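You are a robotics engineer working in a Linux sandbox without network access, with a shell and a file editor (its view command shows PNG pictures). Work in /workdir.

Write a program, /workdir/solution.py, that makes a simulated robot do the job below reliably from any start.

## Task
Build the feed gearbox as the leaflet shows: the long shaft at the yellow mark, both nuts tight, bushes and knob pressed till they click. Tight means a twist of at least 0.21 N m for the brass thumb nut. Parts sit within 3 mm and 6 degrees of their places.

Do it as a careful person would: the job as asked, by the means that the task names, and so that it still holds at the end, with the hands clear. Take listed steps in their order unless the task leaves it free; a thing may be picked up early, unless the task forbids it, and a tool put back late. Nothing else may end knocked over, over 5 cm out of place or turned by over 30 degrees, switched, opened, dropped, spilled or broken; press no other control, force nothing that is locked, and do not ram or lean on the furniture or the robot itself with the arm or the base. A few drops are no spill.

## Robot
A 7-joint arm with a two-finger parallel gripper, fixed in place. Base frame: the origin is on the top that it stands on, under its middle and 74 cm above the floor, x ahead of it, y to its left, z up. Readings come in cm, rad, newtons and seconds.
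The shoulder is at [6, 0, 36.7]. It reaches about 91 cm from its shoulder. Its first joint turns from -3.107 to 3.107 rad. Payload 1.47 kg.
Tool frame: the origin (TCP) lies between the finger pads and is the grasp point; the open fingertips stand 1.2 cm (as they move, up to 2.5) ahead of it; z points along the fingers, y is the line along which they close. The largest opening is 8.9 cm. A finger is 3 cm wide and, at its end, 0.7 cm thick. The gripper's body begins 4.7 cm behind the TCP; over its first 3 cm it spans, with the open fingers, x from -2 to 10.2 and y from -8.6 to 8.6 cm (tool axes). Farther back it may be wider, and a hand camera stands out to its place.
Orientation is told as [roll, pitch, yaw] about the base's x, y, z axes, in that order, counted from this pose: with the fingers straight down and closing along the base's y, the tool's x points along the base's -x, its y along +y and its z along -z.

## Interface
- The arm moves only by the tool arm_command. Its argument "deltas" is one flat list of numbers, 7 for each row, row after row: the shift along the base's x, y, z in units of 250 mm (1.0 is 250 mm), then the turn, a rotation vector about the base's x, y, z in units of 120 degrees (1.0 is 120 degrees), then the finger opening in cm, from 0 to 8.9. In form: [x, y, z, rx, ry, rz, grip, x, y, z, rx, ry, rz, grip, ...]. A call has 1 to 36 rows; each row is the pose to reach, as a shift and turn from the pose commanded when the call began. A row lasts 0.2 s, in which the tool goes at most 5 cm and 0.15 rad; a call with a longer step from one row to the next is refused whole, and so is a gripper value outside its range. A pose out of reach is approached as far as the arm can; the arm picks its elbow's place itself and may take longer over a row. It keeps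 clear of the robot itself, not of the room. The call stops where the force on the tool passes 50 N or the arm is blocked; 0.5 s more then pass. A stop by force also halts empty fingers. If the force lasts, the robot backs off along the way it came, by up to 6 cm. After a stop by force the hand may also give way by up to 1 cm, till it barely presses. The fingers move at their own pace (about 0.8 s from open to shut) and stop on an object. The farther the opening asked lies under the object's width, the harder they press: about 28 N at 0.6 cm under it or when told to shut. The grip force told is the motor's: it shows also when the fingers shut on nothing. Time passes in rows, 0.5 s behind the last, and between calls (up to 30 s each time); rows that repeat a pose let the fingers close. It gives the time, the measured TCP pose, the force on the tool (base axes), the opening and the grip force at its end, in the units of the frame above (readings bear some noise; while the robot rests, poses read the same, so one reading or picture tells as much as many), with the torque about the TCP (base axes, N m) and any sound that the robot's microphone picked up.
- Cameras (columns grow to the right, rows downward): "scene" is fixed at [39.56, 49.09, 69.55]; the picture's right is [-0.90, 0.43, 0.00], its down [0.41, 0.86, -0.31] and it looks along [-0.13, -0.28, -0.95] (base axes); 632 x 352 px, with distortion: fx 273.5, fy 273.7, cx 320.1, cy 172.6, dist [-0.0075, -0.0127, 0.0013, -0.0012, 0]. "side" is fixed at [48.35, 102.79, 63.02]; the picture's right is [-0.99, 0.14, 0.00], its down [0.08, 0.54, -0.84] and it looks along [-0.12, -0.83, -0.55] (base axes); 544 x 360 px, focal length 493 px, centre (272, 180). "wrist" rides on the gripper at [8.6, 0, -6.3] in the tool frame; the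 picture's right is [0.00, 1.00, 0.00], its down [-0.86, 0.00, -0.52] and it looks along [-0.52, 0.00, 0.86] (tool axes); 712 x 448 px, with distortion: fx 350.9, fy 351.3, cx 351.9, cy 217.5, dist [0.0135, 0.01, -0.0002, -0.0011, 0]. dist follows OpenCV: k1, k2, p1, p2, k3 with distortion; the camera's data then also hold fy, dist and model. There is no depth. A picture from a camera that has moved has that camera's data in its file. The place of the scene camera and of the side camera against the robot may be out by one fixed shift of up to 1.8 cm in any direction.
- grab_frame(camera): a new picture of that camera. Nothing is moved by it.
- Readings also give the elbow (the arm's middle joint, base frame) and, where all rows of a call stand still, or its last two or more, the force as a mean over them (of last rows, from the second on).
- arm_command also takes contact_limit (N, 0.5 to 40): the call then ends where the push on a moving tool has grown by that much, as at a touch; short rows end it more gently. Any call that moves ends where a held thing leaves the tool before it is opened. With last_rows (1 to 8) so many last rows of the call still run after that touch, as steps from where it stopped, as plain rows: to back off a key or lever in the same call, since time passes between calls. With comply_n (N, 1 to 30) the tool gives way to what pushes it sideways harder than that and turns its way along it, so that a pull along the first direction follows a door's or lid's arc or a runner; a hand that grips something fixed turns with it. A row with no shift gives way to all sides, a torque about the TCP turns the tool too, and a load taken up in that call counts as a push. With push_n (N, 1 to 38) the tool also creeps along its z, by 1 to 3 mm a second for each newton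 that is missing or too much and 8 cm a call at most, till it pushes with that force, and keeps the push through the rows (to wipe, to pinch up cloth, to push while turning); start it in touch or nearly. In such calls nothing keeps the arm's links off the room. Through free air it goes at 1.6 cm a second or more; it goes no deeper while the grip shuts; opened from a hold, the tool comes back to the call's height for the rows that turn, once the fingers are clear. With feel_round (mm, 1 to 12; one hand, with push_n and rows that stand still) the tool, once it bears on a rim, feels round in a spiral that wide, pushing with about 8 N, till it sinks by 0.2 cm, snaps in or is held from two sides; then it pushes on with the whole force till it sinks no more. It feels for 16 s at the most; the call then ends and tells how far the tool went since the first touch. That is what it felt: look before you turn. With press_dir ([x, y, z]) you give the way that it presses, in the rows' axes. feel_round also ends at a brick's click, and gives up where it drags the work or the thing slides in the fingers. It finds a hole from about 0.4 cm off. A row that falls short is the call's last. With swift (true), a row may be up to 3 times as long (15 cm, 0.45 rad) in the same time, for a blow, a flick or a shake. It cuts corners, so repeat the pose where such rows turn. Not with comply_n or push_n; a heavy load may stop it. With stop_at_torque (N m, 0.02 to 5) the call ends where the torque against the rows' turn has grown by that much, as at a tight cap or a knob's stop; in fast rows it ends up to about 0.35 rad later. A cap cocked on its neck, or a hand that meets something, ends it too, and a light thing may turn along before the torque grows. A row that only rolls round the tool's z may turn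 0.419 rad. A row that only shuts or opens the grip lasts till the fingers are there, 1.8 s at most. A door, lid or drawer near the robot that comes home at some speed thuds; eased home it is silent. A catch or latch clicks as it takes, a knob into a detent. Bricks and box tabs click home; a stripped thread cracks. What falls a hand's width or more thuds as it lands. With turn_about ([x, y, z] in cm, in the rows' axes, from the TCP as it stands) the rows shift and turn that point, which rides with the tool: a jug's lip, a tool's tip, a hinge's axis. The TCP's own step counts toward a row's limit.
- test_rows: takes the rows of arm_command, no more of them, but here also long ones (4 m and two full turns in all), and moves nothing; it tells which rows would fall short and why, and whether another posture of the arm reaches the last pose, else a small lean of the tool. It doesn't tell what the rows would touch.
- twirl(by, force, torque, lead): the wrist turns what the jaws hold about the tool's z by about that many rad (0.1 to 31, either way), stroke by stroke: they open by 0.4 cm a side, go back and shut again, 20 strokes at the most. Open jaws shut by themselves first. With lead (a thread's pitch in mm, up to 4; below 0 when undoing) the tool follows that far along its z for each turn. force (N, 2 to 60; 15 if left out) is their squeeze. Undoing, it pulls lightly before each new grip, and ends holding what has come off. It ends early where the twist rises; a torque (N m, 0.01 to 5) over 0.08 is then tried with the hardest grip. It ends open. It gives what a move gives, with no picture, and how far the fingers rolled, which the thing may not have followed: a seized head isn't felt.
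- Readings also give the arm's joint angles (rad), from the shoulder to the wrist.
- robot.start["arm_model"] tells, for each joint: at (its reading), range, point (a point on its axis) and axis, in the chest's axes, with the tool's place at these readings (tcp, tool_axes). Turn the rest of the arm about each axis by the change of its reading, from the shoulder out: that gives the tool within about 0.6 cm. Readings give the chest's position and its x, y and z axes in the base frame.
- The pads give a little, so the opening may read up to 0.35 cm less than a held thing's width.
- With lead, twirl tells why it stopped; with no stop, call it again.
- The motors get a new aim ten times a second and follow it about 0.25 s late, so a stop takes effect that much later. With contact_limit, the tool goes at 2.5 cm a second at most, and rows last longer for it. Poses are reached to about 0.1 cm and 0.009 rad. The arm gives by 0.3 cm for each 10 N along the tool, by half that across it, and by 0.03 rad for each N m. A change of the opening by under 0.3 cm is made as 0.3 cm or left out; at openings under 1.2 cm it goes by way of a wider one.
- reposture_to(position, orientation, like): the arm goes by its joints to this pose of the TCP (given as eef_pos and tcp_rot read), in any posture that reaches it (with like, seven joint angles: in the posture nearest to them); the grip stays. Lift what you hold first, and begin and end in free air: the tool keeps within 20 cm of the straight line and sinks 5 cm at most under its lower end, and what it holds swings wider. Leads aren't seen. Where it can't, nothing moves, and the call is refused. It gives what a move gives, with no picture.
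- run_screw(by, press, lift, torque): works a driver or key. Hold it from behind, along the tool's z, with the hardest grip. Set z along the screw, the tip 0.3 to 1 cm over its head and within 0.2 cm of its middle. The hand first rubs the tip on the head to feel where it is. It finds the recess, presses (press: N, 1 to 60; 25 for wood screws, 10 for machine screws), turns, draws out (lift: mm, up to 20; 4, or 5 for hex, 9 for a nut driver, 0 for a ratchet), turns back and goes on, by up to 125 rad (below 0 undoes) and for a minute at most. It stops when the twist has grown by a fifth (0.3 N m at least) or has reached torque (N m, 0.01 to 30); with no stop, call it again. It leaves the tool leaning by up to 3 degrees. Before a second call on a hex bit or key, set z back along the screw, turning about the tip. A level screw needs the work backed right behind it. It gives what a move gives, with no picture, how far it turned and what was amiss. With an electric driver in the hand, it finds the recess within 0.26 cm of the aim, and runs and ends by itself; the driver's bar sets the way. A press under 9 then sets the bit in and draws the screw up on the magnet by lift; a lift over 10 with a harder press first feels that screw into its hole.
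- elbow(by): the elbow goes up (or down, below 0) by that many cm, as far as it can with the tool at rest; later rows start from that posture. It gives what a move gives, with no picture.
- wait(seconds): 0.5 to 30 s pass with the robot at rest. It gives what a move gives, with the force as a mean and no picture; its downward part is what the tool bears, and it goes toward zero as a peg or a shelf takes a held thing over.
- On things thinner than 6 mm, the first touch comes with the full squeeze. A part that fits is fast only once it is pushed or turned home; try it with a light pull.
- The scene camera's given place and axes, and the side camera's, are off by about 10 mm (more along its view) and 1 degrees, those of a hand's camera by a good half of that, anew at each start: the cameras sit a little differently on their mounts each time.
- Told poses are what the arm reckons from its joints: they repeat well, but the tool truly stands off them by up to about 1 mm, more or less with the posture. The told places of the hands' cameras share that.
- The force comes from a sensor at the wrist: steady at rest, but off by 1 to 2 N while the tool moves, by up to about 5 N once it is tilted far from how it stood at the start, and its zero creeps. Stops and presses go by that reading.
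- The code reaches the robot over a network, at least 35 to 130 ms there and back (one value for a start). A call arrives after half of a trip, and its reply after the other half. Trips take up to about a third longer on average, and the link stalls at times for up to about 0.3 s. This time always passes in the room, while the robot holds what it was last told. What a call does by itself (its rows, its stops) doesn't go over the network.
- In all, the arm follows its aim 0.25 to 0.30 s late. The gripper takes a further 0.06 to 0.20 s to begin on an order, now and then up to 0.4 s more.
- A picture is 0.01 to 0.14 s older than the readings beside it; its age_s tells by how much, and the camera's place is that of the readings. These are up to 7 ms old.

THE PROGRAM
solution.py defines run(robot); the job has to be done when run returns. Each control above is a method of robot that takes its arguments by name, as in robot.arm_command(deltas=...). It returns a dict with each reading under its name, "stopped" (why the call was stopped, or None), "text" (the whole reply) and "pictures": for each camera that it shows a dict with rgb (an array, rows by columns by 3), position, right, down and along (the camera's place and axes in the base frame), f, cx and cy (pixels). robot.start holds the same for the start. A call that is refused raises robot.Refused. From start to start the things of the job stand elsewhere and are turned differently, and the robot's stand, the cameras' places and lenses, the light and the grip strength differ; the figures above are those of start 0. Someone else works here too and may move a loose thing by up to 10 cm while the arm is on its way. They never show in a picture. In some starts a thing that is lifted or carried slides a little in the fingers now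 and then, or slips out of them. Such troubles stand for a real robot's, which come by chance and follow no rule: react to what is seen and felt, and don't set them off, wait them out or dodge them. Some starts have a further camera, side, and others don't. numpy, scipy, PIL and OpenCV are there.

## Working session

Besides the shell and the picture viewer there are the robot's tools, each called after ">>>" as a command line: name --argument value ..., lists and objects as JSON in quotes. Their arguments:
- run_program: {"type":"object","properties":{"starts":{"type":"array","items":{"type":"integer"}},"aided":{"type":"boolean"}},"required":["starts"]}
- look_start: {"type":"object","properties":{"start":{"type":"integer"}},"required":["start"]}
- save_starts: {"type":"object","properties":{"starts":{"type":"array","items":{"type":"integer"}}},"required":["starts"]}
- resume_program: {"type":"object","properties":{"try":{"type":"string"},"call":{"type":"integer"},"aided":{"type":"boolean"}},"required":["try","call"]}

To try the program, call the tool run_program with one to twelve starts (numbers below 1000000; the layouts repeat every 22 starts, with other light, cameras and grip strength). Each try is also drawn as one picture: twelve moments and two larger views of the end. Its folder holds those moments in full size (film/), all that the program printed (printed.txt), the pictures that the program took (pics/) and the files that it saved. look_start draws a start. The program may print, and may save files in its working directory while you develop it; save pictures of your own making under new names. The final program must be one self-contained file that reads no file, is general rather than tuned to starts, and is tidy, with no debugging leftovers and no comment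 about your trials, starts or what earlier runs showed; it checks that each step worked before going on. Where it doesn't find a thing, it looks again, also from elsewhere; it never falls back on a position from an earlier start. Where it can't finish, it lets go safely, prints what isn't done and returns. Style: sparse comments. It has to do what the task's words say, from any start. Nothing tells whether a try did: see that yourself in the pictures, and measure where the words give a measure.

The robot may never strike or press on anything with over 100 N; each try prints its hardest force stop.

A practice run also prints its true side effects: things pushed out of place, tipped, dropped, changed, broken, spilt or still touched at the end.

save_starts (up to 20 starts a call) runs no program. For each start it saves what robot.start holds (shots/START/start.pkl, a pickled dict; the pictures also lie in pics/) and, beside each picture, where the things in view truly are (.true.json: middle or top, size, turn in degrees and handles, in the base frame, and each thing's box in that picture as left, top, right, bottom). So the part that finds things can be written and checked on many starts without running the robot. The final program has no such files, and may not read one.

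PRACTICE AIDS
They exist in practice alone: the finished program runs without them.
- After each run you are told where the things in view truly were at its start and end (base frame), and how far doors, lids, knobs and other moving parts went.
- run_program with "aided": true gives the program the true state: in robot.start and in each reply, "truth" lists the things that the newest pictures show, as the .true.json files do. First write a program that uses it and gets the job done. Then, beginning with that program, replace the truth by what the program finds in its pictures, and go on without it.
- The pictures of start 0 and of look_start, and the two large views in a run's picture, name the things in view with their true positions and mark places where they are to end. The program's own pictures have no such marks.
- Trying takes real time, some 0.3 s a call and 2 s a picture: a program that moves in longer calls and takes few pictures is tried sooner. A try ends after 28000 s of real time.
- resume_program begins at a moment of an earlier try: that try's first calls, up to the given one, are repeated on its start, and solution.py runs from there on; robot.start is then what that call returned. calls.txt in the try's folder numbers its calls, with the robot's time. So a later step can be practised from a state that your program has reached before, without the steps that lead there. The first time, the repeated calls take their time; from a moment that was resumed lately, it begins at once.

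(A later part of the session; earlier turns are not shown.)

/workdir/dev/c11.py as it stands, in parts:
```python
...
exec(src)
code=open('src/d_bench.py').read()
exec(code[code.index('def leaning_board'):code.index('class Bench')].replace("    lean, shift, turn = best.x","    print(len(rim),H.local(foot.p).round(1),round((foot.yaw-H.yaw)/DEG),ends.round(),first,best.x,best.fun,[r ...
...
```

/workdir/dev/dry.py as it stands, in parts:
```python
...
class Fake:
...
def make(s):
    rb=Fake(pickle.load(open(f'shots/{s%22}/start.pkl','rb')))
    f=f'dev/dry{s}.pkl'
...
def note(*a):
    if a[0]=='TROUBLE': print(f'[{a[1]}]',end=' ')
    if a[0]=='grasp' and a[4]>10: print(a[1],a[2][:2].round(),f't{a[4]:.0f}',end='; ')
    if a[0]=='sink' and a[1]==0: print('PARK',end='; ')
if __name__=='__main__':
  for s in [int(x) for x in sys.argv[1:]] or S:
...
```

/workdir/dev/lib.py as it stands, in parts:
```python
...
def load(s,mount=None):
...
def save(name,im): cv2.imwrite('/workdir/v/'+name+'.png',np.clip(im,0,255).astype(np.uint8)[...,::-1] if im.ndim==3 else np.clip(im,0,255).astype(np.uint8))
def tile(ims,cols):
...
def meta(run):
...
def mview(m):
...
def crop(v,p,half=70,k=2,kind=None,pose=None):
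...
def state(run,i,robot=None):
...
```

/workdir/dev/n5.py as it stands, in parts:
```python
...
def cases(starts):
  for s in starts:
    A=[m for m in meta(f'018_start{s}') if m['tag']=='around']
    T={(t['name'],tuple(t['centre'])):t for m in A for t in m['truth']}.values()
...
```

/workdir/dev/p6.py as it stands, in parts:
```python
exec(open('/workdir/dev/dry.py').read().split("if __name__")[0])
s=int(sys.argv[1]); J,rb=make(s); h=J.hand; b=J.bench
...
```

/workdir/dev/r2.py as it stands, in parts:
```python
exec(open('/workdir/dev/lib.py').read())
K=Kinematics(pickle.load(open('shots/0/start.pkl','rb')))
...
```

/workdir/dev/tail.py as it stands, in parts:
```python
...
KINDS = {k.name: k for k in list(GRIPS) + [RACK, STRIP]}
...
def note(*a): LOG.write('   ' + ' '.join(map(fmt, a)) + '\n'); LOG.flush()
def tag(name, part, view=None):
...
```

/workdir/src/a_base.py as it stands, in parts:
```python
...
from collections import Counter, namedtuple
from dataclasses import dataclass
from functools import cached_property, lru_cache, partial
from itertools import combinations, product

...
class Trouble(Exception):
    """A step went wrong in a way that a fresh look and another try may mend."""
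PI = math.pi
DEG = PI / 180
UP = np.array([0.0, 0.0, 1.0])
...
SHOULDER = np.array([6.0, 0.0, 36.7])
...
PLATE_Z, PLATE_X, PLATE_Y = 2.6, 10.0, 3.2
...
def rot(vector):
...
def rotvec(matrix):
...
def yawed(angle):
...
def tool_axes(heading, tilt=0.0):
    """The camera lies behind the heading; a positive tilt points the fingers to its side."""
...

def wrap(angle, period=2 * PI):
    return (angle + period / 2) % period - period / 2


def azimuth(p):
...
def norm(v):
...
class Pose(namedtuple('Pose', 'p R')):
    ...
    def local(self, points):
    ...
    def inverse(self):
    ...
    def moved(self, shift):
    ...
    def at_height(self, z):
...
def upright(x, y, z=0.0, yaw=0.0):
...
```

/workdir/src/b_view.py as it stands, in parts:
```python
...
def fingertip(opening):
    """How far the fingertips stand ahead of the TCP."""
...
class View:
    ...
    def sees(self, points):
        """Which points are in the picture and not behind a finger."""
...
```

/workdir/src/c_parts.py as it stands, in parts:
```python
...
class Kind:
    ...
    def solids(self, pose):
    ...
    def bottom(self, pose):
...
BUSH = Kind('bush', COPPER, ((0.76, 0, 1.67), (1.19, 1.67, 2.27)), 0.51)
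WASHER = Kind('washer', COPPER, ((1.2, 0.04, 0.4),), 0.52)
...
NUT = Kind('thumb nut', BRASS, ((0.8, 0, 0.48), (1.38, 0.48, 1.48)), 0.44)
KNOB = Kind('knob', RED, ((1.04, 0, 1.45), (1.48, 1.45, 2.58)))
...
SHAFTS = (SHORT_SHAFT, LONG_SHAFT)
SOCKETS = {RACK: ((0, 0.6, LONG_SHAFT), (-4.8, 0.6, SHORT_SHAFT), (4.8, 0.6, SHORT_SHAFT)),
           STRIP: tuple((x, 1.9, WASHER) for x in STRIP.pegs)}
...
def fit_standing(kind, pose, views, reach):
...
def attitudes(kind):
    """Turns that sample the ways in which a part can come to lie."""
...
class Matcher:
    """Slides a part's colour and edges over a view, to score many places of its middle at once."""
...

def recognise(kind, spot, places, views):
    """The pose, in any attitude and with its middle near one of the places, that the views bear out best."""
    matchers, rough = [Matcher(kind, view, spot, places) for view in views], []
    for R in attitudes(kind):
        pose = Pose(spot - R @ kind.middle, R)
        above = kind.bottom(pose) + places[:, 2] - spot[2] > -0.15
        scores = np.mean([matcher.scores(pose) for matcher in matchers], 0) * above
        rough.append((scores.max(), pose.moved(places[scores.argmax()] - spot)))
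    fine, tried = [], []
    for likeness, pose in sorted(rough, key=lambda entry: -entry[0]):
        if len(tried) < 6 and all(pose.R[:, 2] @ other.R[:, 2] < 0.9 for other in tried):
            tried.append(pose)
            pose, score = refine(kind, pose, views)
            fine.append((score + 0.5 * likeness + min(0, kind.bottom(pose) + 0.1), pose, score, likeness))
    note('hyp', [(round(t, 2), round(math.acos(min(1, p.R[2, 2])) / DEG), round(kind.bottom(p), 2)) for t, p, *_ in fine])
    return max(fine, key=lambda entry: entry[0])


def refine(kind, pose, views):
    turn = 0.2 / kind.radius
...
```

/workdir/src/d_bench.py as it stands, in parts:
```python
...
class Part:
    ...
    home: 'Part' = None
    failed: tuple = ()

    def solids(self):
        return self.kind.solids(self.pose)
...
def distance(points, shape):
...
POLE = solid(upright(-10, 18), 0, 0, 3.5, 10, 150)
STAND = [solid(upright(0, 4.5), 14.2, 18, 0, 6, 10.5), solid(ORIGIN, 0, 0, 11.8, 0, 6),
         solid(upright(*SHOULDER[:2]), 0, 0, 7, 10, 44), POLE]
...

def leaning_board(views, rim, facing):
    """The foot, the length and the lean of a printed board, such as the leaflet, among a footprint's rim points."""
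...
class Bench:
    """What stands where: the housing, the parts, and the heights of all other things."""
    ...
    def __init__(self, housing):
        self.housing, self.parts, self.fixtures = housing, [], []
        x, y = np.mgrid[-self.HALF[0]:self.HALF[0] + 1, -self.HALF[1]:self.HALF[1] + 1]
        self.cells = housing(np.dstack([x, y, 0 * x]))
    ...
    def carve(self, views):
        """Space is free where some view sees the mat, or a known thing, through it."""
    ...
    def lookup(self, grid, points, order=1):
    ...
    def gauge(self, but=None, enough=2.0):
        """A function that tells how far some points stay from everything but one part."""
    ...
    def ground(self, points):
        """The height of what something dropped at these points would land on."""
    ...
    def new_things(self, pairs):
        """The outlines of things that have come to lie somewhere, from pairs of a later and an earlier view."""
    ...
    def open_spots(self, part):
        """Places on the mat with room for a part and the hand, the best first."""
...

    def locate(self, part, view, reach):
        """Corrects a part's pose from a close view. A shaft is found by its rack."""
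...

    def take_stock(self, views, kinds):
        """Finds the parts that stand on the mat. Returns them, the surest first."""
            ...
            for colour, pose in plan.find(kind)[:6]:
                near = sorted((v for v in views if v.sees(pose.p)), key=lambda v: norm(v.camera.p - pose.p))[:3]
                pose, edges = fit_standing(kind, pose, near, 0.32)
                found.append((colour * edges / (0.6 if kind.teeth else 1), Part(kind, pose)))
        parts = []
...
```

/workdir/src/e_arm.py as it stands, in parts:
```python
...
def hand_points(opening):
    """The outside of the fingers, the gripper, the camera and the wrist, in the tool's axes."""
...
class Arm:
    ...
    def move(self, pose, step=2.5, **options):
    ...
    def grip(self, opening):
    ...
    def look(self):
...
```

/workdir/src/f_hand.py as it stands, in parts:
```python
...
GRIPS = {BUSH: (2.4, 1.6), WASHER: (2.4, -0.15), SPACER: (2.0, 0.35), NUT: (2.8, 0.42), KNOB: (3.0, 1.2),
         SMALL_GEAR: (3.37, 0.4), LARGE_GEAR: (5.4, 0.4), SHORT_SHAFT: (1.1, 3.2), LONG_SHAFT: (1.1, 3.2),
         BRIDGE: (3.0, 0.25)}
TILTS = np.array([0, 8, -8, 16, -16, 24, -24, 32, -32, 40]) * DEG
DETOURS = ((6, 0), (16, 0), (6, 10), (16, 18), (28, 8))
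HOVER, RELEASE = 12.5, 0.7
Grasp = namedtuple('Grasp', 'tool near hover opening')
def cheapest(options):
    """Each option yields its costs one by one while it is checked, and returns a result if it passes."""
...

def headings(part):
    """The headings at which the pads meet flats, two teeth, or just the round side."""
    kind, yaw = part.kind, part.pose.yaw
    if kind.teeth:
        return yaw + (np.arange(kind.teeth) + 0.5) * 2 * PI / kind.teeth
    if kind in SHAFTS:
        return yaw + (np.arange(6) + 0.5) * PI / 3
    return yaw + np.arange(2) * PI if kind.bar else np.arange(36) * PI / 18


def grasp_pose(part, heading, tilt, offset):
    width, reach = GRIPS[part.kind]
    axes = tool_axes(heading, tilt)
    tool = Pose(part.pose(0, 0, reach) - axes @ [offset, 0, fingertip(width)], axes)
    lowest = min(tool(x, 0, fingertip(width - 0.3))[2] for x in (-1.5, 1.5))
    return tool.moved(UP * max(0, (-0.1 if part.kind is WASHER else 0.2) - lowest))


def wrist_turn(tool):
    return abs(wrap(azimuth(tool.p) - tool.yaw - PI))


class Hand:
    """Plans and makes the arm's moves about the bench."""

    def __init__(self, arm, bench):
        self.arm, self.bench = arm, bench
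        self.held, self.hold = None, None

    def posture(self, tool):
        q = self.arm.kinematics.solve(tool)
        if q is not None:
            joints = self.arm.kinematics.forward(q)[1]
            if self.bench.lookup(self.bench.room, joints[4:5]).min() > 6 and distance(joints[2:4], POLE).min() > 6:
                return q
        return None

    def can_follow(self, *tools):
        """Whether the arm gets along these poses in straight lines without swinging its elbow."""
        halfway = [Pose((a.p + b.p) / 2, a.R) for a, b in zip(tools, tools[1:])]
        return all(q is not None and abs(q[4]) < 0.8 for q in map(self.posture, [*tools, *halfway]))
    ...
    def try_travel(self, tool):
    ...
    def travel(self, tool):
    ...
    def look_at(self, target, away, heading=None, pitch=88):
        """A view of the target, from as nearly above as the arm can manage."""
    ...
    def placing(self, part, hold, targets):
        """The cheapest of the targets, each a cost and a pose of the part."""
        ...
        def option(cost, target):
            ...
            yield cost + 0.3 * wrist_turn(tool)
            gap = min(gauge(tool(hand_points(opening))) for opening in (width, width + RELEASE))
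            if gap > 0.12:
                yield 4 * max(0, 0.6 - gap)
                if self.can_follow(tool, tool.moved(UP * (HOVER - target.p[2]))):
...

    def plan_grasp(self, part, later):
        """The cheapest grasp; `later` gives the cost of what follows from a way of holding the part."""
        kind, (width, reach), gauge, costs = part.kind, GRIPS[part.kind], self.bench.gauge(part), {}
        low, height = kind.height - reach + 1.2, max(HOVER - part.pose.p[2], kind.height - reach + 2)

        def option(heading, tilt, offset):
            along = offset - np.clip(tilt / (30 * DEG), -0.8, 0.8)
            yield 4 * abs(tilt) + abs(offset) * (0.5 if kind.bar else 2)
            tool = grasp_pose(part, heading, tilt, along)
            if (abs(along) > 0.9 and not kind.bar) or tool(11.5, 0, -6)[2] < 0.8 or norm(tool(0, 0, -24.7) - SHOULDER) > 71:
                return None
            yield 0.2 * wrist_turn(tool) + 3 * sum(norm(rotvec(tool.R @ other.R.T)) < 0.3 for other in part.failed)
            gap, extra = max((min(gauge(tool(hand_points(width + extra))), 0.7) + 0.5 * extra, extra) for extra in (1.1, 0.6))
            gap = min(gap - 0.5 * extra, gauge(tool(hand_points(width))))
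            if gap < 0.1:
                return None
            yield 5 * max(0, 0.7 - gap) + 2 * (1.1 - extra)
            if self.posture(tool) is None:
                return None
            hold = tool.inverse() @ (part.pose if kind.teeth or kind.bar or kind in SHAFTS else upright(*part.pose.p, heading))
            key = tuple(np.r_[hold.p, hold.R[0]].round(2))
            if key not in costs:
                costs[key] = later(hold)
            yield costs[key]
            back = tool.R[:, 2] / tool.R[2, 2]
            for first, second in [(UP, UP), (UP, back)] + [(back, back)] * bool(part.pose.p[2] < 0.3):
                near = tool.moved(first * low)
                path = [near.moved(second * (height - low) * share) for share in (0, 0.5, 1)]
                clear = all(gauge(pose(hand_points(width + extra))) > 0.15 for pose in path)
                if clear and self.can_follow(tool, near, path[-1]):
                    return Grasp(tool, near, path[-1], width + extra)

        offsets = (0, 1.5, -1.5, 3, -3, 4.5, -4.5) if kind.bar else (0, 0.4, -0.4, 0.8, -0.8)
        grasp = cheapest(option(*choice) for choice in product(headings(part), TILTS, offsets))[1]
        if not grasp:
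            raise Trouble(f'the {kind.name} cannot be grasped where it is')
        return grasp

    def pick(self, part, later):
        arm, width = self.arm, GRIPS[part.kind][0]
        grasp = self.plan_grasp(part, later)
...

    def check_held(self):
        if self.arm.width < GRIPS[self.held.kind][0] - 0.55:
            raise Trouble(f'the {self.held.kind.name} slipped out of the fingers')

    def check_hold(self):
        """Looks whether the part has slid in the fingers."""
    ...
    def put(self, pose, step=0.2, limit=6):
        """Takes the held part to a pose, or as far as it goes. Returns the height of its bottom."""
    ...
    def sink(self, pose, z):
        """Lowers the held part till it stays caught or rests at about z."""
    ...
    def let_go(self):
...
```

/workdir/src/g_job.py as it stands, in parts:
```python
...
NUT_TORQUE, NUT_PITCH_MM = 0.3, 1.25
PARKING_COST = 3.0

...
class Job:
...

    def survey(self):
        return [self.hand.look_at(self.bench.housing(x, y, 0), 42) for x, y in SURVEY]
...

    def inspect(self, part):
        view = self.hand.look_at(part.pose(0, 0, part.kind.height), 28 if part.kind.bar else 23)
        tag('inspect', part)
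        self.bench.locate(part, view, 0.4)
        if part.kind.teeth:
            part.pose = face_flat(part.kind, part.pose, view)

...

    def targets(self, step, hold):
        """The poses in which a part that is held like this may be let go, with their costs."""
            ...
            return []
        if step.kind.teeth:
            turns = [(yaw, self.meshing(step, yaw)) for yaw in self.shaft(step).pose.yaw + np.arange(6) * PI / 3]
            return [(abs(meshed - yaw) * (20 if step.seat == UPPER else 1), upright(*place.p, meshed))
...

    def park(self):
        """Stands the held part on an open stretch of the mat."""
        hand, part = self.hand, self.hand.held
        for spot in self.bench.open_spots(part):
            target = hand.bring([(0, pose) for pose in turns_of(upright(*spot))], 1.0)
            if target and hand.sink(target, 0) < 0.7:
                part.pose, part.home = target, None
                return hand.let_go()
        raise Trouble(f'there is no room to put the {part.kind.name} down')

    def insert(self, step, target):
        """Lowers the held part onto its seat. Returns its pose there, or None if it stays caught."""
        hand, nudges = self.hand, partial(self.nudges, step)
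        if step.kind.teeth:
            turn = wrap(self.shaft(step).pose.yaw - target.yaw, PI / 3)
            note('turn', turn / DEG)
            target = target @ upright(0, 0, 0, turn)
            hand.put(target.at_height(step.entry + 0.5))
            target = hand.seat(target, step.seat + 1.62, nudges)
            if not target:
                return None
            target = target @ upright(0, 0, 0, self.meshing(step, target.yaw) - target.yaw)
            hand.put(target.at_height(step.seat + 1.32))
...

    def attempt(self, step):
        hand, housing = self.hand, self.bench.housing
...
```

View /workdir/v/ra.png

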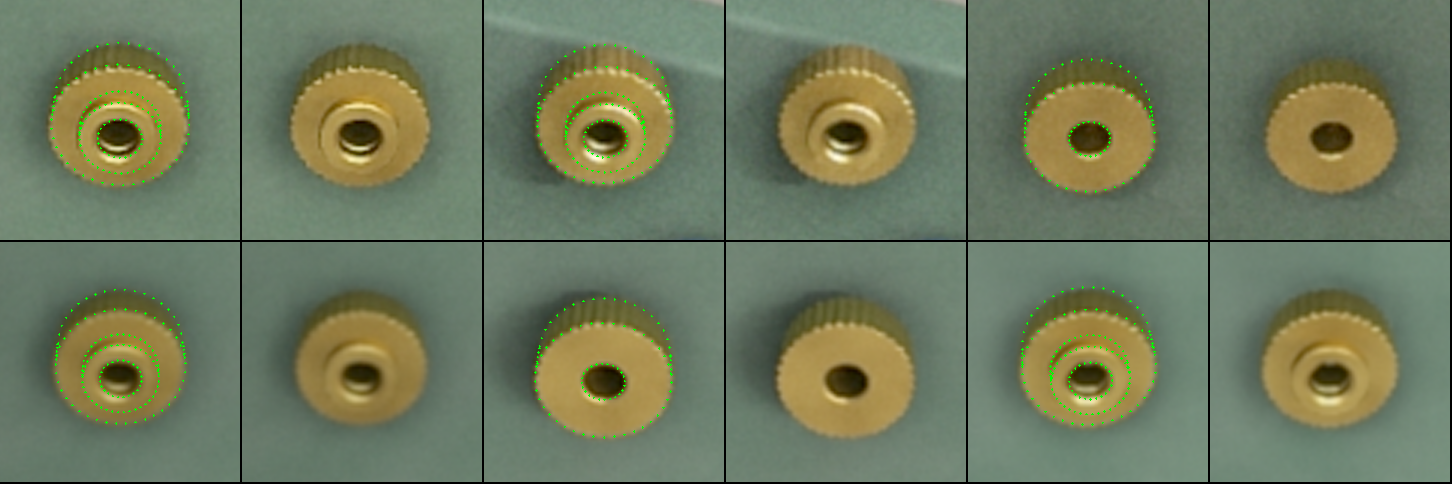

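```bash
cd /workdir && python - <<'E'
def sub(f,a,b,n=1):
    s=open(f).read(); assert s.count(a)==n,(f,a,s.count(a)); open(f,'w').write(s.replace(a,b))
def between(f,a,b,new):
    s=open(f).read(); i=s.index(a); j=s.index(b,i) if b else len(s); open(f,'w').write(s[:i]+new+s[j:])
c='src/c_parts.py'
between(c,"def recognise(","def refine(",'''def recognise(kind, spot, places, views):
    """The score and the pose, in any attitude and with its middle near one of the places, that fit the views best."""
    matchers, rough = [Matcher(kind, view, spot, places) for view in views], []
    for R in attitudes(kind):
        pose = Pose(spot - R @ kind.middle, R)
        above = kind.bottom(pose) + places[:, 2] - spot[2] > -0.15
        scores = np.mean([matcher.scores(pose) for matcher in matchers], 0) * above
        rough.append((scores.max(), pose.moved(places[scores.argmax()] - spot)))
    fine, tried = [], []
    for likeness, pose in sorted(rough, key=lambda entry: -entry[0]):
        if len(tried) < 6 and all(pose.R[:, 2] @ other.R[:, 2] < 0.9 for other in tried):
            tried.append(pose)
            pose, score = refine(kind, pose, views)
            fine.append((score + 0.5 * likeness + 2 * min(0, kind.bottom(pose) + 0.1), pose))
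    return max(fine, key=lambda entry: entry[0])


''')
a='src/a_base.py'
sub(a,'''def wrap(''','''def turned_to(R, axis):
    """The axes R, turned the shortest way till their z lies along an axis."""
    return Rotation.align_vectors([axis], [R[:, 2]])[0].as_matrix() @ R


def wrap(''')
d='src/d_bench.py'
sub(d,'''    failed: tuple = ()

''','''    stray: bool = False

    @property
    def standing(self):
        return self.pose.R[2, 2] > 0.9999

''')
sub(d,'''        self.housing, self.parts, self.fixtures = housing, [], []
''','''        self.housing, self.parts, self.fixtures, self.last_seen = housing, [], [], []
''')
between(d,"    def locate(","    def take_stock(",'''    def forget(self, part):
        if part in self.parts:
            self.parts.remove(part)
            self.last_seen.append(part.pose(part.kind.middle))

    def locate(self, part, view, reach):
        """Corrects a part's pose from a close view. A shaft is found by its rack."""
        seen = part.home if part.home and part.kind in SHAFTS else part
        pose, score = fit_standing(seen.kind, seen.pose, [view], reach)
        note('locate', seen.kind.name, pose.p - seen.pose.p, rotvec(pose.R @ seen.pose.R.T)[2] / DEG, score)
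        if score < (0.22 if part.stray else 0.33 if seen.kind.teeth else 0.42):
            raise Trouble(f'the {part.kind.name} is not where it was')
        shift = pose @ seen.pose.inverse()
        for other in [seen] + [other for other in self.parts if other.home is seen and not other.fitted]:
            other.pose = shift @ other.pose

    def still_there(self, part, views):
        near = nearest(views, part.pose.p)
        score = fit_standing(part.kind, part.pose, near, 0.24)[1] if near else 1
        note('there', part.kind.name, score)
        return score > 0.25

    def settle(self, kind, pose):
        """A part at a measured pose, set straight where it clearly rests on something flat or in a socket."""
        if kind.reversible and pose.R[2, 2] < 0:
            pose = pose @ Pose(2 * kind.middle, rot([PI, 0, 0]))
        for fixture in self.fixtures:
            for x, z, own in SOCKETS[fixture.kind]:
                socket = fixture.pose @ upright(x, 0, z)
                if (kind is own or {kind, own} == set(SHAFTS)) and norm(socket.p - pose.p) < 0.4 and pose.R[2, 2] > 0.98:
                    return Part(kind, socket, home=fixture)
        middle, axis = pose(kind.middle), pose.R[:, 2]
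        for rest in (UP, -UP, axis * [1, 1, 1e-9]):
            R = turned_to(pose.R, rest)
            straight = Pose(middle - R @ kind.middle, R)
            if norm(straight(kind.hull) - pose(kind.hull)).max() < 0.3:
                pose = straight
                break
        gap = kind.bottom(pose) - self.ground(middle[None])[0]
        return Part(kind, pose.moved(-gap * UP * (abs(gap) < 0.25)), stray=True)

    def identify(self, spot, kinds, views):
        """Adds the part that lies near a spot, if it is of one of these kinds."""
        found = []
        for kind in kinds:
            reach = min(kind.radius, 2.5)
            places = spot + np.mgrid[-reach:reach:0.15, -reach:reach:0.15, -1.2:1.5:0.15].reshape(3, -1).T
            for part in self.parts:
                if norm(part.pose.p - spot) < 14 and not part.fitted:
                    places = places[np.min([distance(places, shape) for shape in part.solids()], 0) > 0]
            if len(places):
                found.append((*recognise(kind, spot, places, views), kind))
        note('identify', self.housing.local(spot), [(k.name, round(float(s), 2)) for s, _, k in found])
        score, pose, kind = max(found, key=lambda entry: entry[0], default=(0, None, None))
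        if score > 0.68:
            self.parts.append(self.settle(kind, pose))
            note('stray', kind.name, self.parts[-1].pose.p, math.acos(np.clip(self.parts[-1].pose.R[2, 2], -1, 1)) / DEG, kind.bottom(self.parts[-1].pose))

''')
sub(d,'''                near = sorted((v for v in views if v.sees(pose.p)), key=lambda v: norm(v.camera.p - pose.p))[:3]
                pose, edges = fit_standing(kind, pose, near, 0.32)
''','''                pose, edges = fit_standing(kind, pose, nearest(views, pose.p), 0.32)
''')
sub(d,'''def leaning_board(''','''def nearest(views, point):
    return sorted((view for view in views if view.sees(point)), key=lambda view: norm(view.camera.p - point))[:3]


def leaning_board(''')

f='src/f_hand.py'
sub(f,"TILTS = np.array([0, 8, -8, 16, -16, 24, -24, 32, -32, 40]) * DEG\n","""TILTS = np.array([0, 8, -8, 16, -16, 24, -24, 32, -32, 40]) * DEG
STEEP_TILTS = np.array([-37, 46, 52, 57]) * DEG
""")
between(f,"def headings(","def wrist_turn(",'''def headings(part):
    """The headings at which the pads meet flats, two teeth, or just the round side."""
    kind, yaw, axis = part.kind, part.pose.yaw, part.pose.R[:, 2]
    if kind.bar:
        return math.atan2(*part.pose.R[1::-1, 0]) + np.arange(2) * PI
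    if kind.teeth and part.pose.lean < 0.35:
        return yaw + (np.arange(kind.teeth) + 0.5) * 2 * PI / kind.teeth
    if kind in SHAFTS and part.standing:
        return yaw + (np.arange(6) + 0.5) * PI / 3
    turns = np.arange(36) * PI / 18
    return math.atan2(axis[1], axis[0]) * (not part.standing) + turns[abs(np.sin(turns)) * norm(axis[:2]) < 0.2]


def grasp_pose(part, heading, tilt, offset, deeper):
    kind, axes, (width, reach) = part.kind, tool_axes(heading, tilt), GRIPS[part.kind]
    waist = kind.waist.mean(0)
    tool = Pose(part.pose(waist) - UP * (waist[2] - reach + deeper) - axes @ [offset, 0, fingertip(width)], axes)
    lowest = min(tool(x, 0, fingertip(width - 0.3))[2] for x in (-1.5, 1.5))
    return tool.moved(UP * max(0, (0.2 if kind.height > 0.5 and kind not in SHAFTS else 0.08) - lowest))


def held_as(part, tool):
    """The part's pose in the tool's axes, once the pads have centred it and squared it up."""
    kind, hold = part.kind, tool.inverse() @ part.pose
    waist, axis = kind.waist.mean(0), hold.R[:, 2] * [1, 0, 1] / norm(hold.R[::2, 2])
    if kind.teeth or (kind in SHAFTS and part.standing):
        R = turned_to(hold.R, axis)
    else:
        R = np.c_[np.cross([0, 1, 0], axis), [0, 1, 0], axis]
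    return Pose(hold(waist) * [1, 0, 1] - R @ waist, R)


def bite(kind, hold):
    """How far inside the pads' edges the part is held."""
    x, _, z = hold(kind.waist).T
    return np.minimum(1.5 - abs(x), fingertip(GRIPS[kind][0]) - z).max()


def off_the_bench(tool, opening):
    points = hand_points(opening)
    return (tool(points)[:, 2] > np.minimum(0.04 + 0.15 * (fingertip(opening) - points[:, 2]), 0.8)).all()


def resting(kind, hold):
    """The ways to put a held part on the mat, each with its cost: standing, else lying, else upside down."""
    slack = 30 if kind in SHAFTS else 12 if kind is BUSH else 24
    rests = [(lean, 20) for lean in (85, -85)] + [(180, 40)] * (not kind.reversible) + [(0, 0)] * (kind not in SHAFTS)
    if kind.reversible:
        rests = [(0, 0), (180, 0)]
    swivel = math.atan2(-hold.R[0, 2], -hold.R[2, 2])
    for (lean, cost), off in product(rests, np.arange(-slack, slack + 1, 6)):
        tilt = wrap((lean + off) * DEG - swivel)
        if STEEP_TILTS[0] <= tilt <= STEEP_TILTS[-1] and (lean != 85 * np.sign(lean) or not lean or abs(off) < 13 or kind in SHAFTS):
            pose = Pose(np.zeros(3), tool_axes(0, tilt) @ hold.R)
            pose = pose.moved(-pose(kind.middle) * [1, 1, 0] - UP * kind.bottom(pose))
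            if off_the_bench(pose @ hold.inverse(), GRIPS[kind][0] + RELEASE):
                yield cost + 0.2 * abs(off) * (8 if kind.bar else 1) + 3 * max(0, abs(tilt) - 0.4), pose


''')
sub(f,'''        self.held, self.hold = None, None

''','''        self.held, self.hold, self.missed = None, None, []

''')
sub(f,'''            if self.bench.lookup(self.bench.room, joints[4:5]).min() > 6 and distance(joints[2:4], POLE).min() > 6:
''','''            wrist = min(self.bench.lookup(self.bench.room, joints[4:5])[0], joints[4, 2] - 2,
                        *(distance(joints[4], shape) for shape in STAND))
            if wrist > 6 and distance(joints[2:4], POLE).min() > 6:
''')
sub(f,'''            gap = min(gauge(tool(hand_points(opening))) for opening in (width, width + RELEASE))
            if gap > 0.12:
''','''            gap = min(gauge(tool(hand_points(opening))) for opening in (width, width + RELEASE))
            if gap > 0.12 and off_the_bench(tool, width + RELEASE):
''')
between(f,"    def plan_grasp(","    def check_held(",'''    def plan_grasp(self, part, later):
        """The cheapest grasp; `later` gives the cost of what follows from a way of holding the part."""
        kind, (width, reach), gauge, costs = part.kind, GRIPS[part.kind], self.bench.gauge(part), {}
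        levels, waist = part.pose(kind.hull)[:, 2], kind.waist.mean(0)
        low = levels.max() - part.pose(waist)[2] + waist[2] - reach + 1.2
        height = max(HOVER - levels.min(), low + 0.8)

        def option(heading, tilt, offset, deeper):
            yield 4 * abs(tilt) + abs(offset) * (0.5 if kind.bar else 2) + 3 * abs(deeper)
            tool = grasp_pose(part, heading, tilt, offset - np.clip(tilt / (30 * DEG), -0.8, 0.8), deeper)
            hold = held_as(part, tool)
            if bite(kind, hold) < 0.24 or not off_the_bench(tool, width) or norm(tool(0, 0, -24.7) - SHOULDER) > 71:
                return None
            yield (0.2 * wrist_turn(tool) + 8 * max(0, 0.55 - bite(kind, hold)) + 10 * abs(tool.R[:, 1] @ part.pose.R[:, 2])
                   + 3 * sum(norm(rotvec(tool.R @ old.R.T)) < 0.3 and norm(tool.p - old.p) < 1.5 for old in self.missed))
            gap, extra = max((min(gauge(tool(hand_points(width + extra))), 0.7) + 0.5 * extra, extra) for extra in (1.1, 0.6))
            gap = min(gap - 0.5 * extra, gauge(tool(hand_points(width))))
            if gap < 0.1:
                return None
            yield 5 * max(0, 0.7 - gap) + 2 * (1.1 - extra)
            if self.posture(tool) is None:
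                return None
            key = tuple(np.r_[hold.p, hold.R[0]].round(2))
            if key not in costs:
                costs[key] = later(hold)
            yield costs[key]
            back = tool.R[:, 2] / tool.R[2, 2]
            for first, second in [(UP, UP), (UP, back)] + [(back, back)] * bool(levels.min() < 0.3):
                near = tool.moved(first * low)
                path = [near.moved(second * (height - low) * share) for share in (0, 0.5, 1)]
                clear = all(gauge(pose(hand_points(width + extra))) > 0.15 for pose in path)
                if clear and costs[key] < math.inf and self.can_follow(tool, near, path[-1]):
                    return Grasp(tool, near, path[-1], width + extra)

        offsets = (0, 1.5, -1.5, 3, -3, 4.5, -4.5) if kind.bar else (0, 0.4, -0.4, 0.8, -0.8)
        tilts = TILTS if part.standing else np.r_[TILTS, STEEP_TILTS]
        depths = (0, 0.4, -0.3) if part.stray else (0,)
        cost, grasp = cheapest(option(*choice) for choice in product(headings(part), tilts, offsets, depths))
        note('plan', cost)
        return grasp

    def pick(self, part, grasp):
        arm, width = self.arm, GRIPS[part.kind][0]
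        note('grasp', part.kind.name, grasp.tool.p, grasp.tool.yaw / DEG, math.asin(grasp.tool.R[2, 0]) / DEG, grasp.opening, bite(part.kind, held_as(part, grasp.tool)))
        tool, near, hover = (part.pose.inverse() @ pose for pose in grasp[:3])
        self.missed.append(grasp.tool)
        self.travel(grasp.hover)
        arm.grip(grasp.opening)
        if not arm.move(grasp.near, contact_limit=6):
            raise Trouble(f'something is in the way of the {part.kind.name}')
        self.bench.locate(part, arm.look(), 0.32)
        tag('near', part)
        arm.move(part.pose @ near)
        for _ in range(2):
            arm.move(part.pose @ tool, 0.4, contact_limit=4)
            if norm(arm.aim.p - part.pose(tool.p)) < 0.25:
                break
        else:
            raise Trouble(f'the fingers met something beside the {part.kind.name}')
        arm.grip(width - 0.8)
        if not -0.35 < arm.width - width < 0.25:
            raise Trouble(f'the fingers missed the {part.kind.name}')
        self.held, self.hold = part, held_as(part, arm.tool)
        self.missed.pop()
        tag('gripped', Part(part.kind, arm.tool @ self.hold), arm.look())
        arm.move(part.pose @ near, 1.0)
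        arm.move(part.pose @ hover)
        self.check_held()

''')

g='src/g_job.py'
between(g,"    def survey(self)","    def inspect(",'''    def survey(self, turn=0.0, pitch=88):
        targets = [self.bench.housing(x, y, 0) for x, y in SURVEY]
        return [self.hand.look_at(target, 42, azimuth(target) + PI + turn, pitch) for target in targets]

    def set_up(self):
        self.arm.grip(0)
        first, housing = self.find_housing()
        self.hand.bench = Bench(housing)
        views = [first] + self.survey()
        housing = self.calibrate(views)
        close = [self.hand.look_at(housing(0, y, PLATE_Z), away, housing.yaw + turn * DEG, pitch) for y, away, turn, pitch
                 in ((5, 25, 180, 68), (-3, 25, 180, 68), (0, 22, 270, 59), (0, 22, 90, 64))]
        self.calibrate(views + close + close)
        bench, self.first_views = self.bench, views[1:]
        for turn in (0.7, -0.7, None):
            bench.fixtures += bench.take_stock(views, set(SOCKETS) - {fixture.kind for fixture in bench.fixtures})
            if len(bench.fixtures) == len(SOCKETS):
                break
            if turn is None:
                raise Trouble('the shaft rack or the washer strip is nowhere to be seen')
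            views += self.survey(turn, 75)
        bench.parts = [Part(kind, fixture.pose @ upright(x, 0, z), home=fixture)
                       for fixture in bench.fixtures for x, z, kind in SOCKETS[fixture.kind]]
        for part in bench.take_stock(views, self.missing()):
            if part.kind in self.missing():
                bench.parts.append(part)
        bench.carve(views)
        note('found', [(p.kind.name, bench.housing.local(p.pose.p)[:2].round(1).tolist()) for p in bench.parts if not p.fitted], 'missing', [k.name for k in self.missing()])
        if self.missing():
            self.search()

    def missing(self):
        return list(Counter(step.kind for step in STEPS) - Counter(part.kind for part in self.bench.parts))

    def identify(self, spot, kinds):
        away = 28 if any(kind.radius > 4 for kind in kinds) else 22
        views = [self.hand.look_at(spot, away, azimuth(spot) + PI + turn * DEG, pitch) for turn, pitch in AROUND]
        self.bench.identify(spot, kinds, views)

    def search(self, turn=0.0):
        """Looks the bench over for parts that are not where they were, and sees how they lie."""
        bench, hand = self.bench, self.hand
        self.arm.grip(0)
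        if turn:
            pairs = list(zip(self.survey(turn, 75), self.first_views))
        else:
            pairs = [(self.arm.look(), before) for before in self.first_views if hand.try_travel(before.tool)]
        views = [view for view, _ in pairs]
        for part in [part for part in bench.parts if not part.fitted and not part.home]:
            if not bench.still_there(part, views):
                bench.forget(part)
        spots = [cloud.mean(0) for cloud in bench.new_things(pairs) if len(cloud) > 10][:8]
        spots += [part.pose(part.kind.middle) for part in bench.take_stock(views, set(self.missing()) & set(LOOSE))][:4]
        spots.sort(key=lambda spot: min((norm(spot - place) for place in bench.last_seen), default=0))
        note('spots', [bench.housing.local(s).round(1).tolist() for s in spots], [k.name for k in self.missing()])
        visited = []
        for spot in spots[:2] + bench.last_seen[::-1] + spots[2:]:
            if self.missing() and all(norm(spot - other) > 0.8 for other in visited):
                visited.append(spot)
                with suppress(Trouble):
                    self.identify(spot, self.missing())
        if not self.missing():
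            bench.last_seen.clear()
            bench.carve(views)

''')
sub(g,"        if part.kind.teeth:\n            part.pose = face_flat","        if part.kind.teeth and part.standing:\n            part.pose = face_flat")
sub(g,"view = self.hand.look_at(part.pose(0, 0, part.kind.height), 28 if part.kind.bar else 23)","top = part.pose(0, 0, part.kind.height / (1 if part.standing else 2))\n        view = self.hand.look_at(top, 28 if part.kind.bar else 23)")
between(g,"    def targets(","        if step.kind.teeth:\n            turns",'''    def targets(self, step, part, hold):
        """The poses in which a part that is held like this may be let go, with their costs."""
        place = self.bench.housing @ upright(step.at, 0, step.seat + {WASHER: 0.35, BUSH: 0.2, NUT: 0.3}.get(step.kind, 0))
        askew = hold.lean > (0.04 if step.kind is NUT else 17 * DEG) or (step.kind is NUT and abs(hold.p[0]) > 0.15)
        if step.kind in SHAFTS and hold.R[2, 2] < -0.5:
            return [(0, pose) for pose in turns_of(place)]
        if askew or not part.standing:
            return []
''')
between(g,"    def park(self)","    def insert(",'''    def park(self):
        """Puts the held part on an open stretch of the mat, as nearly standing as the hand can."""
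        hand, part = self.hand, self.hand.held
        ways, choices = list(resting(part.kind, hand.hold)), []
        for spot in self.bench.open_spots(part):
            poses = [(cost, turn @ pose) for cost, pose in ways for turn in turns_of(upright(*spot, azimuth(spot)))]
            targets = [(cost + 4 * abs(np.cross(pose.R[:, 2], yawed(azimuth(spot))[:, 0])[2]) * (cost >= 20), pose)
                       for cost, pose in poses]
            cost, target = hand.placing(part, hand.hold, targets)
            choices.append((cost + len(choices), target))
            if cost < min((way[0] for way in ways), default=0) + 5:
                break
        for cost, target in sorted(choices, key=lambda choice: choice[0]):
            if target and hand.bring([(0, target)], target.p[2] + 1) and hand.sink(target, target.p[2]) < target.p[2] + 0.7:
                note('parked', part.kind.name, cost, math.acos(np.clip(target.R[2, 2], -1, 1)) / DEG, math.asin((target @ hand.hold.inverse()).R[2, 0]) / DEG)
                part.pose, part.home = target, None
                hand.let_go()
                self.bench.forget(part)
                return self.identify(target(part.kind.middle), [part.kind])
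        raise Trouble(f'there is no room to put the {part.kind.name} down')

''')
between(g,"    def attempt(",None,'''    def press(self, part):
        usual = azimuth(part.pose.p) + PI
        heading = usual + wrap(self.bench.housing.yaw - usual, PI)
        for _ in range(3):
            self.hand.press(part.pose(0, 0, part.kind.height), heading)
            if self.arm.clicked:
                return
        raise Trouble(f'the {part.kind.name} did not click')

    def attempt(self, step, part):
        hand, housing = self.hand, self.bench.housing

        def later(hold):
            parking = min((cost for cost, _ in resting(part.kind, hold)), default=math.inf)
            return min(PARKING_COST + parking, hand.placing(part, hold, self.targets(step, part, hold))[0])

        self.inspect(part)
        grasp = hand.plan_grasp(part, later)
        if not grasp:
            raise Trouble(f'the {part.kind.name} cannot be grasped where it is')
        hand.pick(part, grasp)
        target = hand.bring(self.targets(step, part, hand.hold), step.entry + 0.7)
        if not target:
            return self.park()
        hand.check_hold()
        self.arm.clicked = False
        pose = self.insert(step, target)
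        if not pose:
            raise Trouble(f'the {step.kind.name} does not go into its place')
        part.pose, part.home = upright(*housing(step.at, 0, step.seat), pose.yaw), None
        if step.kind is NUT:
            self.tighten()
        else:
            hand.let_go()
        if step.kind.teeth:
            self.shaft(step).pose = upright(*self.shaft(step).pose.p, pose.yaw)
        if step.kind in (BUSH, KNOB):
            self.press(part)
        part.fitted, self.fitted[step] = True, part

    def put_down(self):
        """Frees the hand: what it still holds goes on the mat."""
        hand = self.hand
        if hand.holding():
            hand.put((self.arm.aim @ hand.hold).at_height(HOVER), 1, 15)
            self.park()
        else:
            if hand.held:
                tag('lost', hand.held, self.arm.look())
                hand.held.pose = self.arm.aim @ hand.hold
                hand.held.pose = hand.held.pose.at_height(self.bench.ground(hand.held.pose.p[None])[0])
            hand.let_go()

    def do(self, step):
        part, turns = None, cycle((0, 0.7, -0.7))
        for _ in range(ATTEMPTS):
            try:
                if part:
                    self.put_down()
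                    self.bench.forget(part)
                    part = None
                    self.search()
                parts = [part for part in self.bench.parts if part.kind is step.kind and not part.fitted]
                if not parts:
                    self.search(next(turns))
                    continue
                part = min(parts, key=lambda part: norm(part.pose.p - self.bench.housing.p) - 100 * part.stray)
                self.attempt(step, part)
                part = None
            except Trouble as trouble:
                note('TROUBLE', trouble)
            if step in self.fitted:
                return
        raise Trouble(f'the {step.kind.name} could not be fitted')


''')
sub(g,"PARKING_COST = 3.0","PARKING_COST, ATTEMPTS = 3.0, 10")
sub(f,'''    def check_held(self):
        if self.arm.width < GRIPS[self.held.kind][0] - 0.55:
''','''    def holding(self):
        return self.held and self.arm.width > GRIPS[self.held.kind][0] - 0.55

    def check_held(self):
        if not self.holding():
''')
sub(a,"from dataclasses import","from contextlib import suppress\nfrom dataclasses import")
sub(a,"combinations, product","combinations, cycle, product")
E
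cat src/*.py > /tmp/all.py && python -m pyflakes /tmp/all.py | grep -v "'note'\|'tag'"
cat > dev/s1.py <<'E'
# recognise all practice drops, cache poses; also false positives
exec(open('/workdir/dev/n5.py').read().split("if __name__")[0])
out={}
for s,n,ms,c,kind,t in cases([int(x) for x in sys.argv[2:]]):
    V=[mview(m) for m in ms]; r=min(kind.radius,2.5); spot=c+UP*.4
    places=spot+np.mgrid[-r:r:.15,-r:r:.15,-1.2:1.5:.15].reshape(3,-1).T
    tot,pose=recognise(kind,spot,places,V)
    out[s,n]=(kind.name,pose.p,pose.R,tot,t); print(s,n,kind.name,round(float(tot),2),flush=True)
pickle.dump(out,open(f'dev/strays{sys.argv[1]}.pkl','wb'))
E
(OMP_NUM_THREADS=1 python dev/s1.py a 0 2 4 6 7 > /tmp/s1a.txt 2>&1 &) ; OMP_NUM_THREADS=1 timeout 570 python dev/s1.py b 8 10 11 12 17 > /tmp/s1b.txt 2>&1; cat /tmp/s1a.txt /tmp/s1b.txt | tr '\n' ';'
```

```text
0 0 large gear 1.12;0 1 knob 1.35;0 2 thumb nut 1.25;0 3 short shaft 0.79;0 4 bush 1.04;0 5 spacer 1.36;0 6 small gear 0.88;2 0 long shaft 1.06;2 1 knob 1.26;2 2 thumb nut 1.19;2 3 small gear 0.73;2 4 spacer 1.34;2 5 bush 1.0;2 6 washer 1.15;4 0 bridge 1.51;4 1 washer 1.17;4 2 knob 1.18;4 3 bush 1.27;4 4 spacer 1.34;6 0 large gear 1.16;8 1 bush 1.28;8 2 spacer 1.36;10 0 knob 1.26;10 1 thumb nut 1.19;10 2 washer 1.09;10 3 spacer 1.36;10 4 bush 0.94;10 5 small gear 0.86;11 0 large gear 1.25;11 1 knob 1.41;11 2 bush 1.05;11 3 short shaft 0.78;11 4 washer 1.39;11 6 spacer 1.36;11 7 small gear 0.89;12 0 large gear 1.11;12 1 knob 1.45;12 2 washer 1.49;12 3 spacer 1.3;12 4 small gear 0.88;12 6 thumb nut 1.43;17 1 thumb nut 1.21;17 2 short shaft 0.93;17 3 bush 1.29;17 4 small gear 0.77;17 6 large gear 1.12;17 7 washer 1.04;
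python3.13: No module named pyflakes
```

```bash
cd /workdir && sleep 100; cat /tmp/s1a.txt | tail -12| tr '\n' ';'; ls dev/strays*; cat > dev/dry2.py <<'E'
# dry run of the recovery for every practice drop
exec(open('/workdir/dev/dry.py').read().split("if __name__")[0])
def note(*a):
    if a[0]=='TROUBLE': print(f'[{a[1]}]',end=' ')
    if a[0]=='grasp': print(f'G(t{a[4]:.0f} b{a[6]:.2f})',end=' ')
    if a[0]=='parked': print(f'P(c{a[2]:.0f} lean{a[3]:.0f} t{a[4]:.0f})',end=' ')
    if a[0]=='shove': print(f'SHOVE',*a[1:],end=' ')
def ident(self,spot,kinds):
    p=LASTP[0].pose; k=kinds[0]; ax=p.R[:,2]; lean=math.acos(np.clip(ax[2],-1,1))/DEG
    rest=0 if lean<45 else 180 if lean>135 else {BUSH:76,KNOB:73}.get(k,90)
    h=ax*[1,1,0]/max(norm(ax[:2]),1e-9); R=turned_to(p.R,h*math.sin(rest*DEG)+UP*math.cos(rest*DEG))
    q=Pose(spot-R@k.middle,R); self.bench.parts.append(self.bench.settle(k,q.moved(-UP*k.bottom(q))))
Job.identify=ident
LASTP=[None]; _f=Bench.forget
def fg(self,part): LASTP[0]=part; _f(self,part)
Bench.forget=fg
def srch(self,*a): raise StopIteration
Job.search=srch
ST={}
for f in glob.glob('dev/strays?.pkl'): ST.update(pickle.load(open(f,'rb')))
def world(s):
    rb=Fake(pickle.load(open(f'shots/{s%22}/start.pkl','rb'))); J=state(f'018_start{s}',1,rb); rb.arm=J.arm
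    J.bench.last_seen=[]; J.hand.missed=[]; P={}
    for (s2,n),(name,p,R,tot,t) in ST.items():
        if s2==s: P[n]=J.bench.settle(KINDS[name],Pose(p,R))
    J.bench.parts+=P.values(); return J,rb,P
if __name__=='__main__':
  for key in sorted(ST):
    s,n=key
    if sys.argv[1:] and str(s) not in sys.argv[1:] and f'{s}.{n}' not in sys.argv[1:]: continue
    J,rb,P=world(s); part=P[n]; k=part.kind; b=J.bench; t0=time.time()
    print(f'{s}.{n} {k.name} lean {math.acos(np.clip(part.pose.R[2,2],-1,1))/DEG:.0f} z{k.bottom(part.pose):.2f} at',b.housing.local(part.pose.p)[:2].round().tolist(),'home' if part.home else '',end=': ')
    step=[st for st in STEPS if st.kind is k][-1]
    for st in STEPS[:STEPS.index(step)]:
        q=Part(st.kind,b.housing@upright(st.at,0,st.seat),True); J.fitted[st]=q; b.parts.append(q)
    for o in b.parts:
        if o.kind is k and not o.fitted: o.stray=o is part
    if part.home: part.stray=True
    try: J.do(step); print('OK',end=' ')
    except (Trouble,StopIteration) as e: print('FAILED',e,end=' ')
    print(rb.bad or '',round(time.time()-t0),'s',flush=True)
E
export OMP_NUM_THREADS=1; (timeout 450 python dev/dry2.py 0 2 4 6 7 > /tmp/a.txt 2>&1 &); timeout 450 python dev/dry2.py 8 10 11 12 17 > /tmp/b.txt 2>&1; sleep 5; cat /tmp/a.txt /tmp/b.txt
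```

```text
6 2 short shaft 0.89;6 3 bush 1.33;6 4 washer 1.35;6 5 small gear 0.85;6 7 spacer 1.38;7 0 long shaft 0.89;7 1 washer 1.22;7 2 knob 1.13;7 3 thumb nut 1.38;7 4 bush 0.81;7 5 spacer 1.36;7 6 small gear 0.9;dev/straysa.pkl
dev/straysb.pkl
0.0 large gear lean 0 z0.00 at [-5.0, -13.0] : G(t0 b1.00) OK  2 s
0.1 knob lean 180 z0.00 at [-23.0, 1.0] : G(t-32 b0.28) P(c29 lean97 t51) G(t0 b0.96) P(c7 lean18 t55) G(t0 b1.38) OK  50 s
0.2 thumb nut lean 180 z0.00 at [26.0, 12.0] : G(t52 b0.34) P(c23 lean97 t-31) G(t40 b0.66) P(c4 lean18 t-32) G(t0 b1.06) OK  39 s
0.3 short shaft lean 90 z0.00 at [26.0, 0.0] : G(t0 b0.51) P(c20 lean85 t-5) G(t40 b0.27) OK  11 s
0.4 bush lean 73 z0.00 at [23.0, -0.0] : G(t40 b0.53) P(c1 lean0 t-33) G(t0 b0.67) OK  6 s
0.5 spacer lean 0 z0.00 at [1.0, -18.0] : G(t0 b1.23) OK  2 s
0.6 small gear lean 0 z0.00 at [15.0, 2.0] : G(t0 b1.00) OK  0 s
2.0 long shaft lean 90 z0.00 at [21.0, -16.0] : G(t46 b0.28) OK  5 s
2.1 knob lean 180 z0.00 at [-19.0, 1.0] : G(t-8 b0.55) P(c40 lean180 t-8) G(t-32 b0.28) P(c29 lean97 t51) G(t0 b0.96) P(c7 lean18 t55) G(t0 b1.38) OK  96 s
8.1 bush lean 180 z0.00 at [22.0, -4.0] : [the bush cannot be grasped where it is] FAILED   6 s
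8.2 spacer lean 0 z0.00 at [11.0, 15.0] : G(t0 b1.23) OK  2 s
10.0 knob lean 180 z0.00 at [-19.0, 2.0] : G(t-32 b0.28) P(c25 lean97 t51) G(t-24 b0.86) P(c2 lean6 t43) G(t0 b1.38) OK  53 s
10.1 thumb nut lean 180 z0.00 at [26.0, 19.0] : G(t52 b0.34) P(c23 lean97 t-31) G(t40 b0.66) P(c4 lean18 t-32) G(t0 b1.06) OK  38 s
10.2 washer lean 0 z0.90 at [-26.0, -10.0] : [the washer cannot be grasped where it is] FAILED   22 s
10.3 spacer lean 0 z0.00 at [20.0, 20.0] : G(t0 b1.23) OK  2 s
10.4 bush lean 75 z0.00 at [21.0, 2.0] : G(t-8 b0.48) P(c6 lean12 t55) G(t0 b0.67) OK  7 s
10.5 small gear lean 0 z0.00 at [8.0, -6.0] : G(t0 b0.70) OK  3 s
11.0 large gear lean 8 z0.00 at [-11.0, -7.0] : G(t0 b0.99) P(c0 lean0 t8) G(t0 b1.00) OK  8 s
11.1 knob lean 0 z0.00 at [-23.0, -3.0] : G(t-16 b1.33) OK  2 s
11.2 bush lean 76 z0.00 at [7.0, -15.0] : G(t-8 b0.48) P(c6 lean12 t56) G(t0 b0.67) OK  7 s
11.3 short shaft lean 90 z0.00 at [22.0, -11.0] : G(t8 b0.45) P(c20 lean85 t3) G(t40 b0.27) OK  10 s
11.4 washer lean 0 z0.00 at [-29.0, -3.0] : [the washer cannot be grasped where it is] FAILED   4 s
11.6 spacer lean 0 z0.00 at [18.0, 3.0] : G(t0 b1.23) OK  2 s
11.7 small gear lean 0 z-0.00 at [17.0, 13.0] : G(t0 b1.00) OK  0 s
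12.0 large gear lean 0 z-0.00 at [-26.0, 2.0] : G(t-16 b0.85) OK  6 s
12.1 knob lean 0 z0.00 at [-22.0, 11.0] : G(t-8 b1.37) OK  1 s
12.2 washer lean 0 z0.00 at [-28.0, -12.0] : G(t0 b0.27) OK  2 s
12.3 spacer lean 0 z0.00 at [-5.0, 23.0] : G(t0 b1.23) OK  2 s
12.4 small gear lean 0 z0.00 at [-14.0, -1.0] : G(t0 b0.70) OK  1 s
12.6 thumb nut lean 0 z0.00 at [-10.0, 17.0] : G(t0 b1.06) OK  0 s
17.1 thumb nut lean 180 z0.00 at [24.0, 10.0] : G(t52 b0.34) P(c23 lean97 t-31) G(t46 b0.61) P(c3 lean12 t-32) G(t0 b1.06) OK  40 s
17.2 short shaft lean 90 z0.00 at [15.0, -6.0] : [the short shaft cannot be grasped where it is] FAILED   5 s
17.3 bush lean 180 z0.00 at [21.0, 17.0] : G(t0 b0.39) P(c40 lean180 t0) G(t0 b0.39) P(c40 lean180 t0) G(t0 b0.39) P(c40 lean180 t0) G(t0 b0.39) P(c40 lean180 t0) G(t0 b0.39) P(c40 lean180 t0) G(t0 b0.39) P(c40 lean180 t0) G(t0 b0.39) P(c40 lean180 t0) G(t0 b0.39) P(c40 lean180 t0) G(t0 b0.39) P(c40 lean180 t0) G(t0 b0.39) P(c40 lean180 t0) FAILED the bush could not be fitted  120 s
17.4 small gear lean 25 z0.00 at [-3.0, 7.0] : G(t0 b0.64) P(c0 lean0 t-25) G(t0 b1.00) OK  8 s
17.6 large gear lean 0 z-0.00 at [-16.0, -2.0] : G(t0 b1.00) OK  16 s
17.7 washer lean 53 z0.90 at [-18.0, -9.0] : [the washer cannot be grasped where it is] FAILED   7 s
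```

```bash
cd /workdir && cat /tmp/a.txt | tail -n +10; cat > dev/s2.py <<'E'
exec(open('/workdir/dev/lib.py').read())
ims=[]
for a in sys.argv[1:]:
    s,n=map(int,a.split('.')); ms=[m for m in meta(f'018_start{s}') if m['tag']=='around' and m['n']==n]
    for m in ms[:2]:
        im=crop(mview(m),ms[0]['cloud'].mean(0),90,2); cv2.putText(im,a,(2,16),0,.6,(255,255,255)); ims.append(im)
save('s2',tile(ims,4))
E
python dev/s2.py 8.1 10.2 11.4 17.2 17.7
```

```text
(no output)
```

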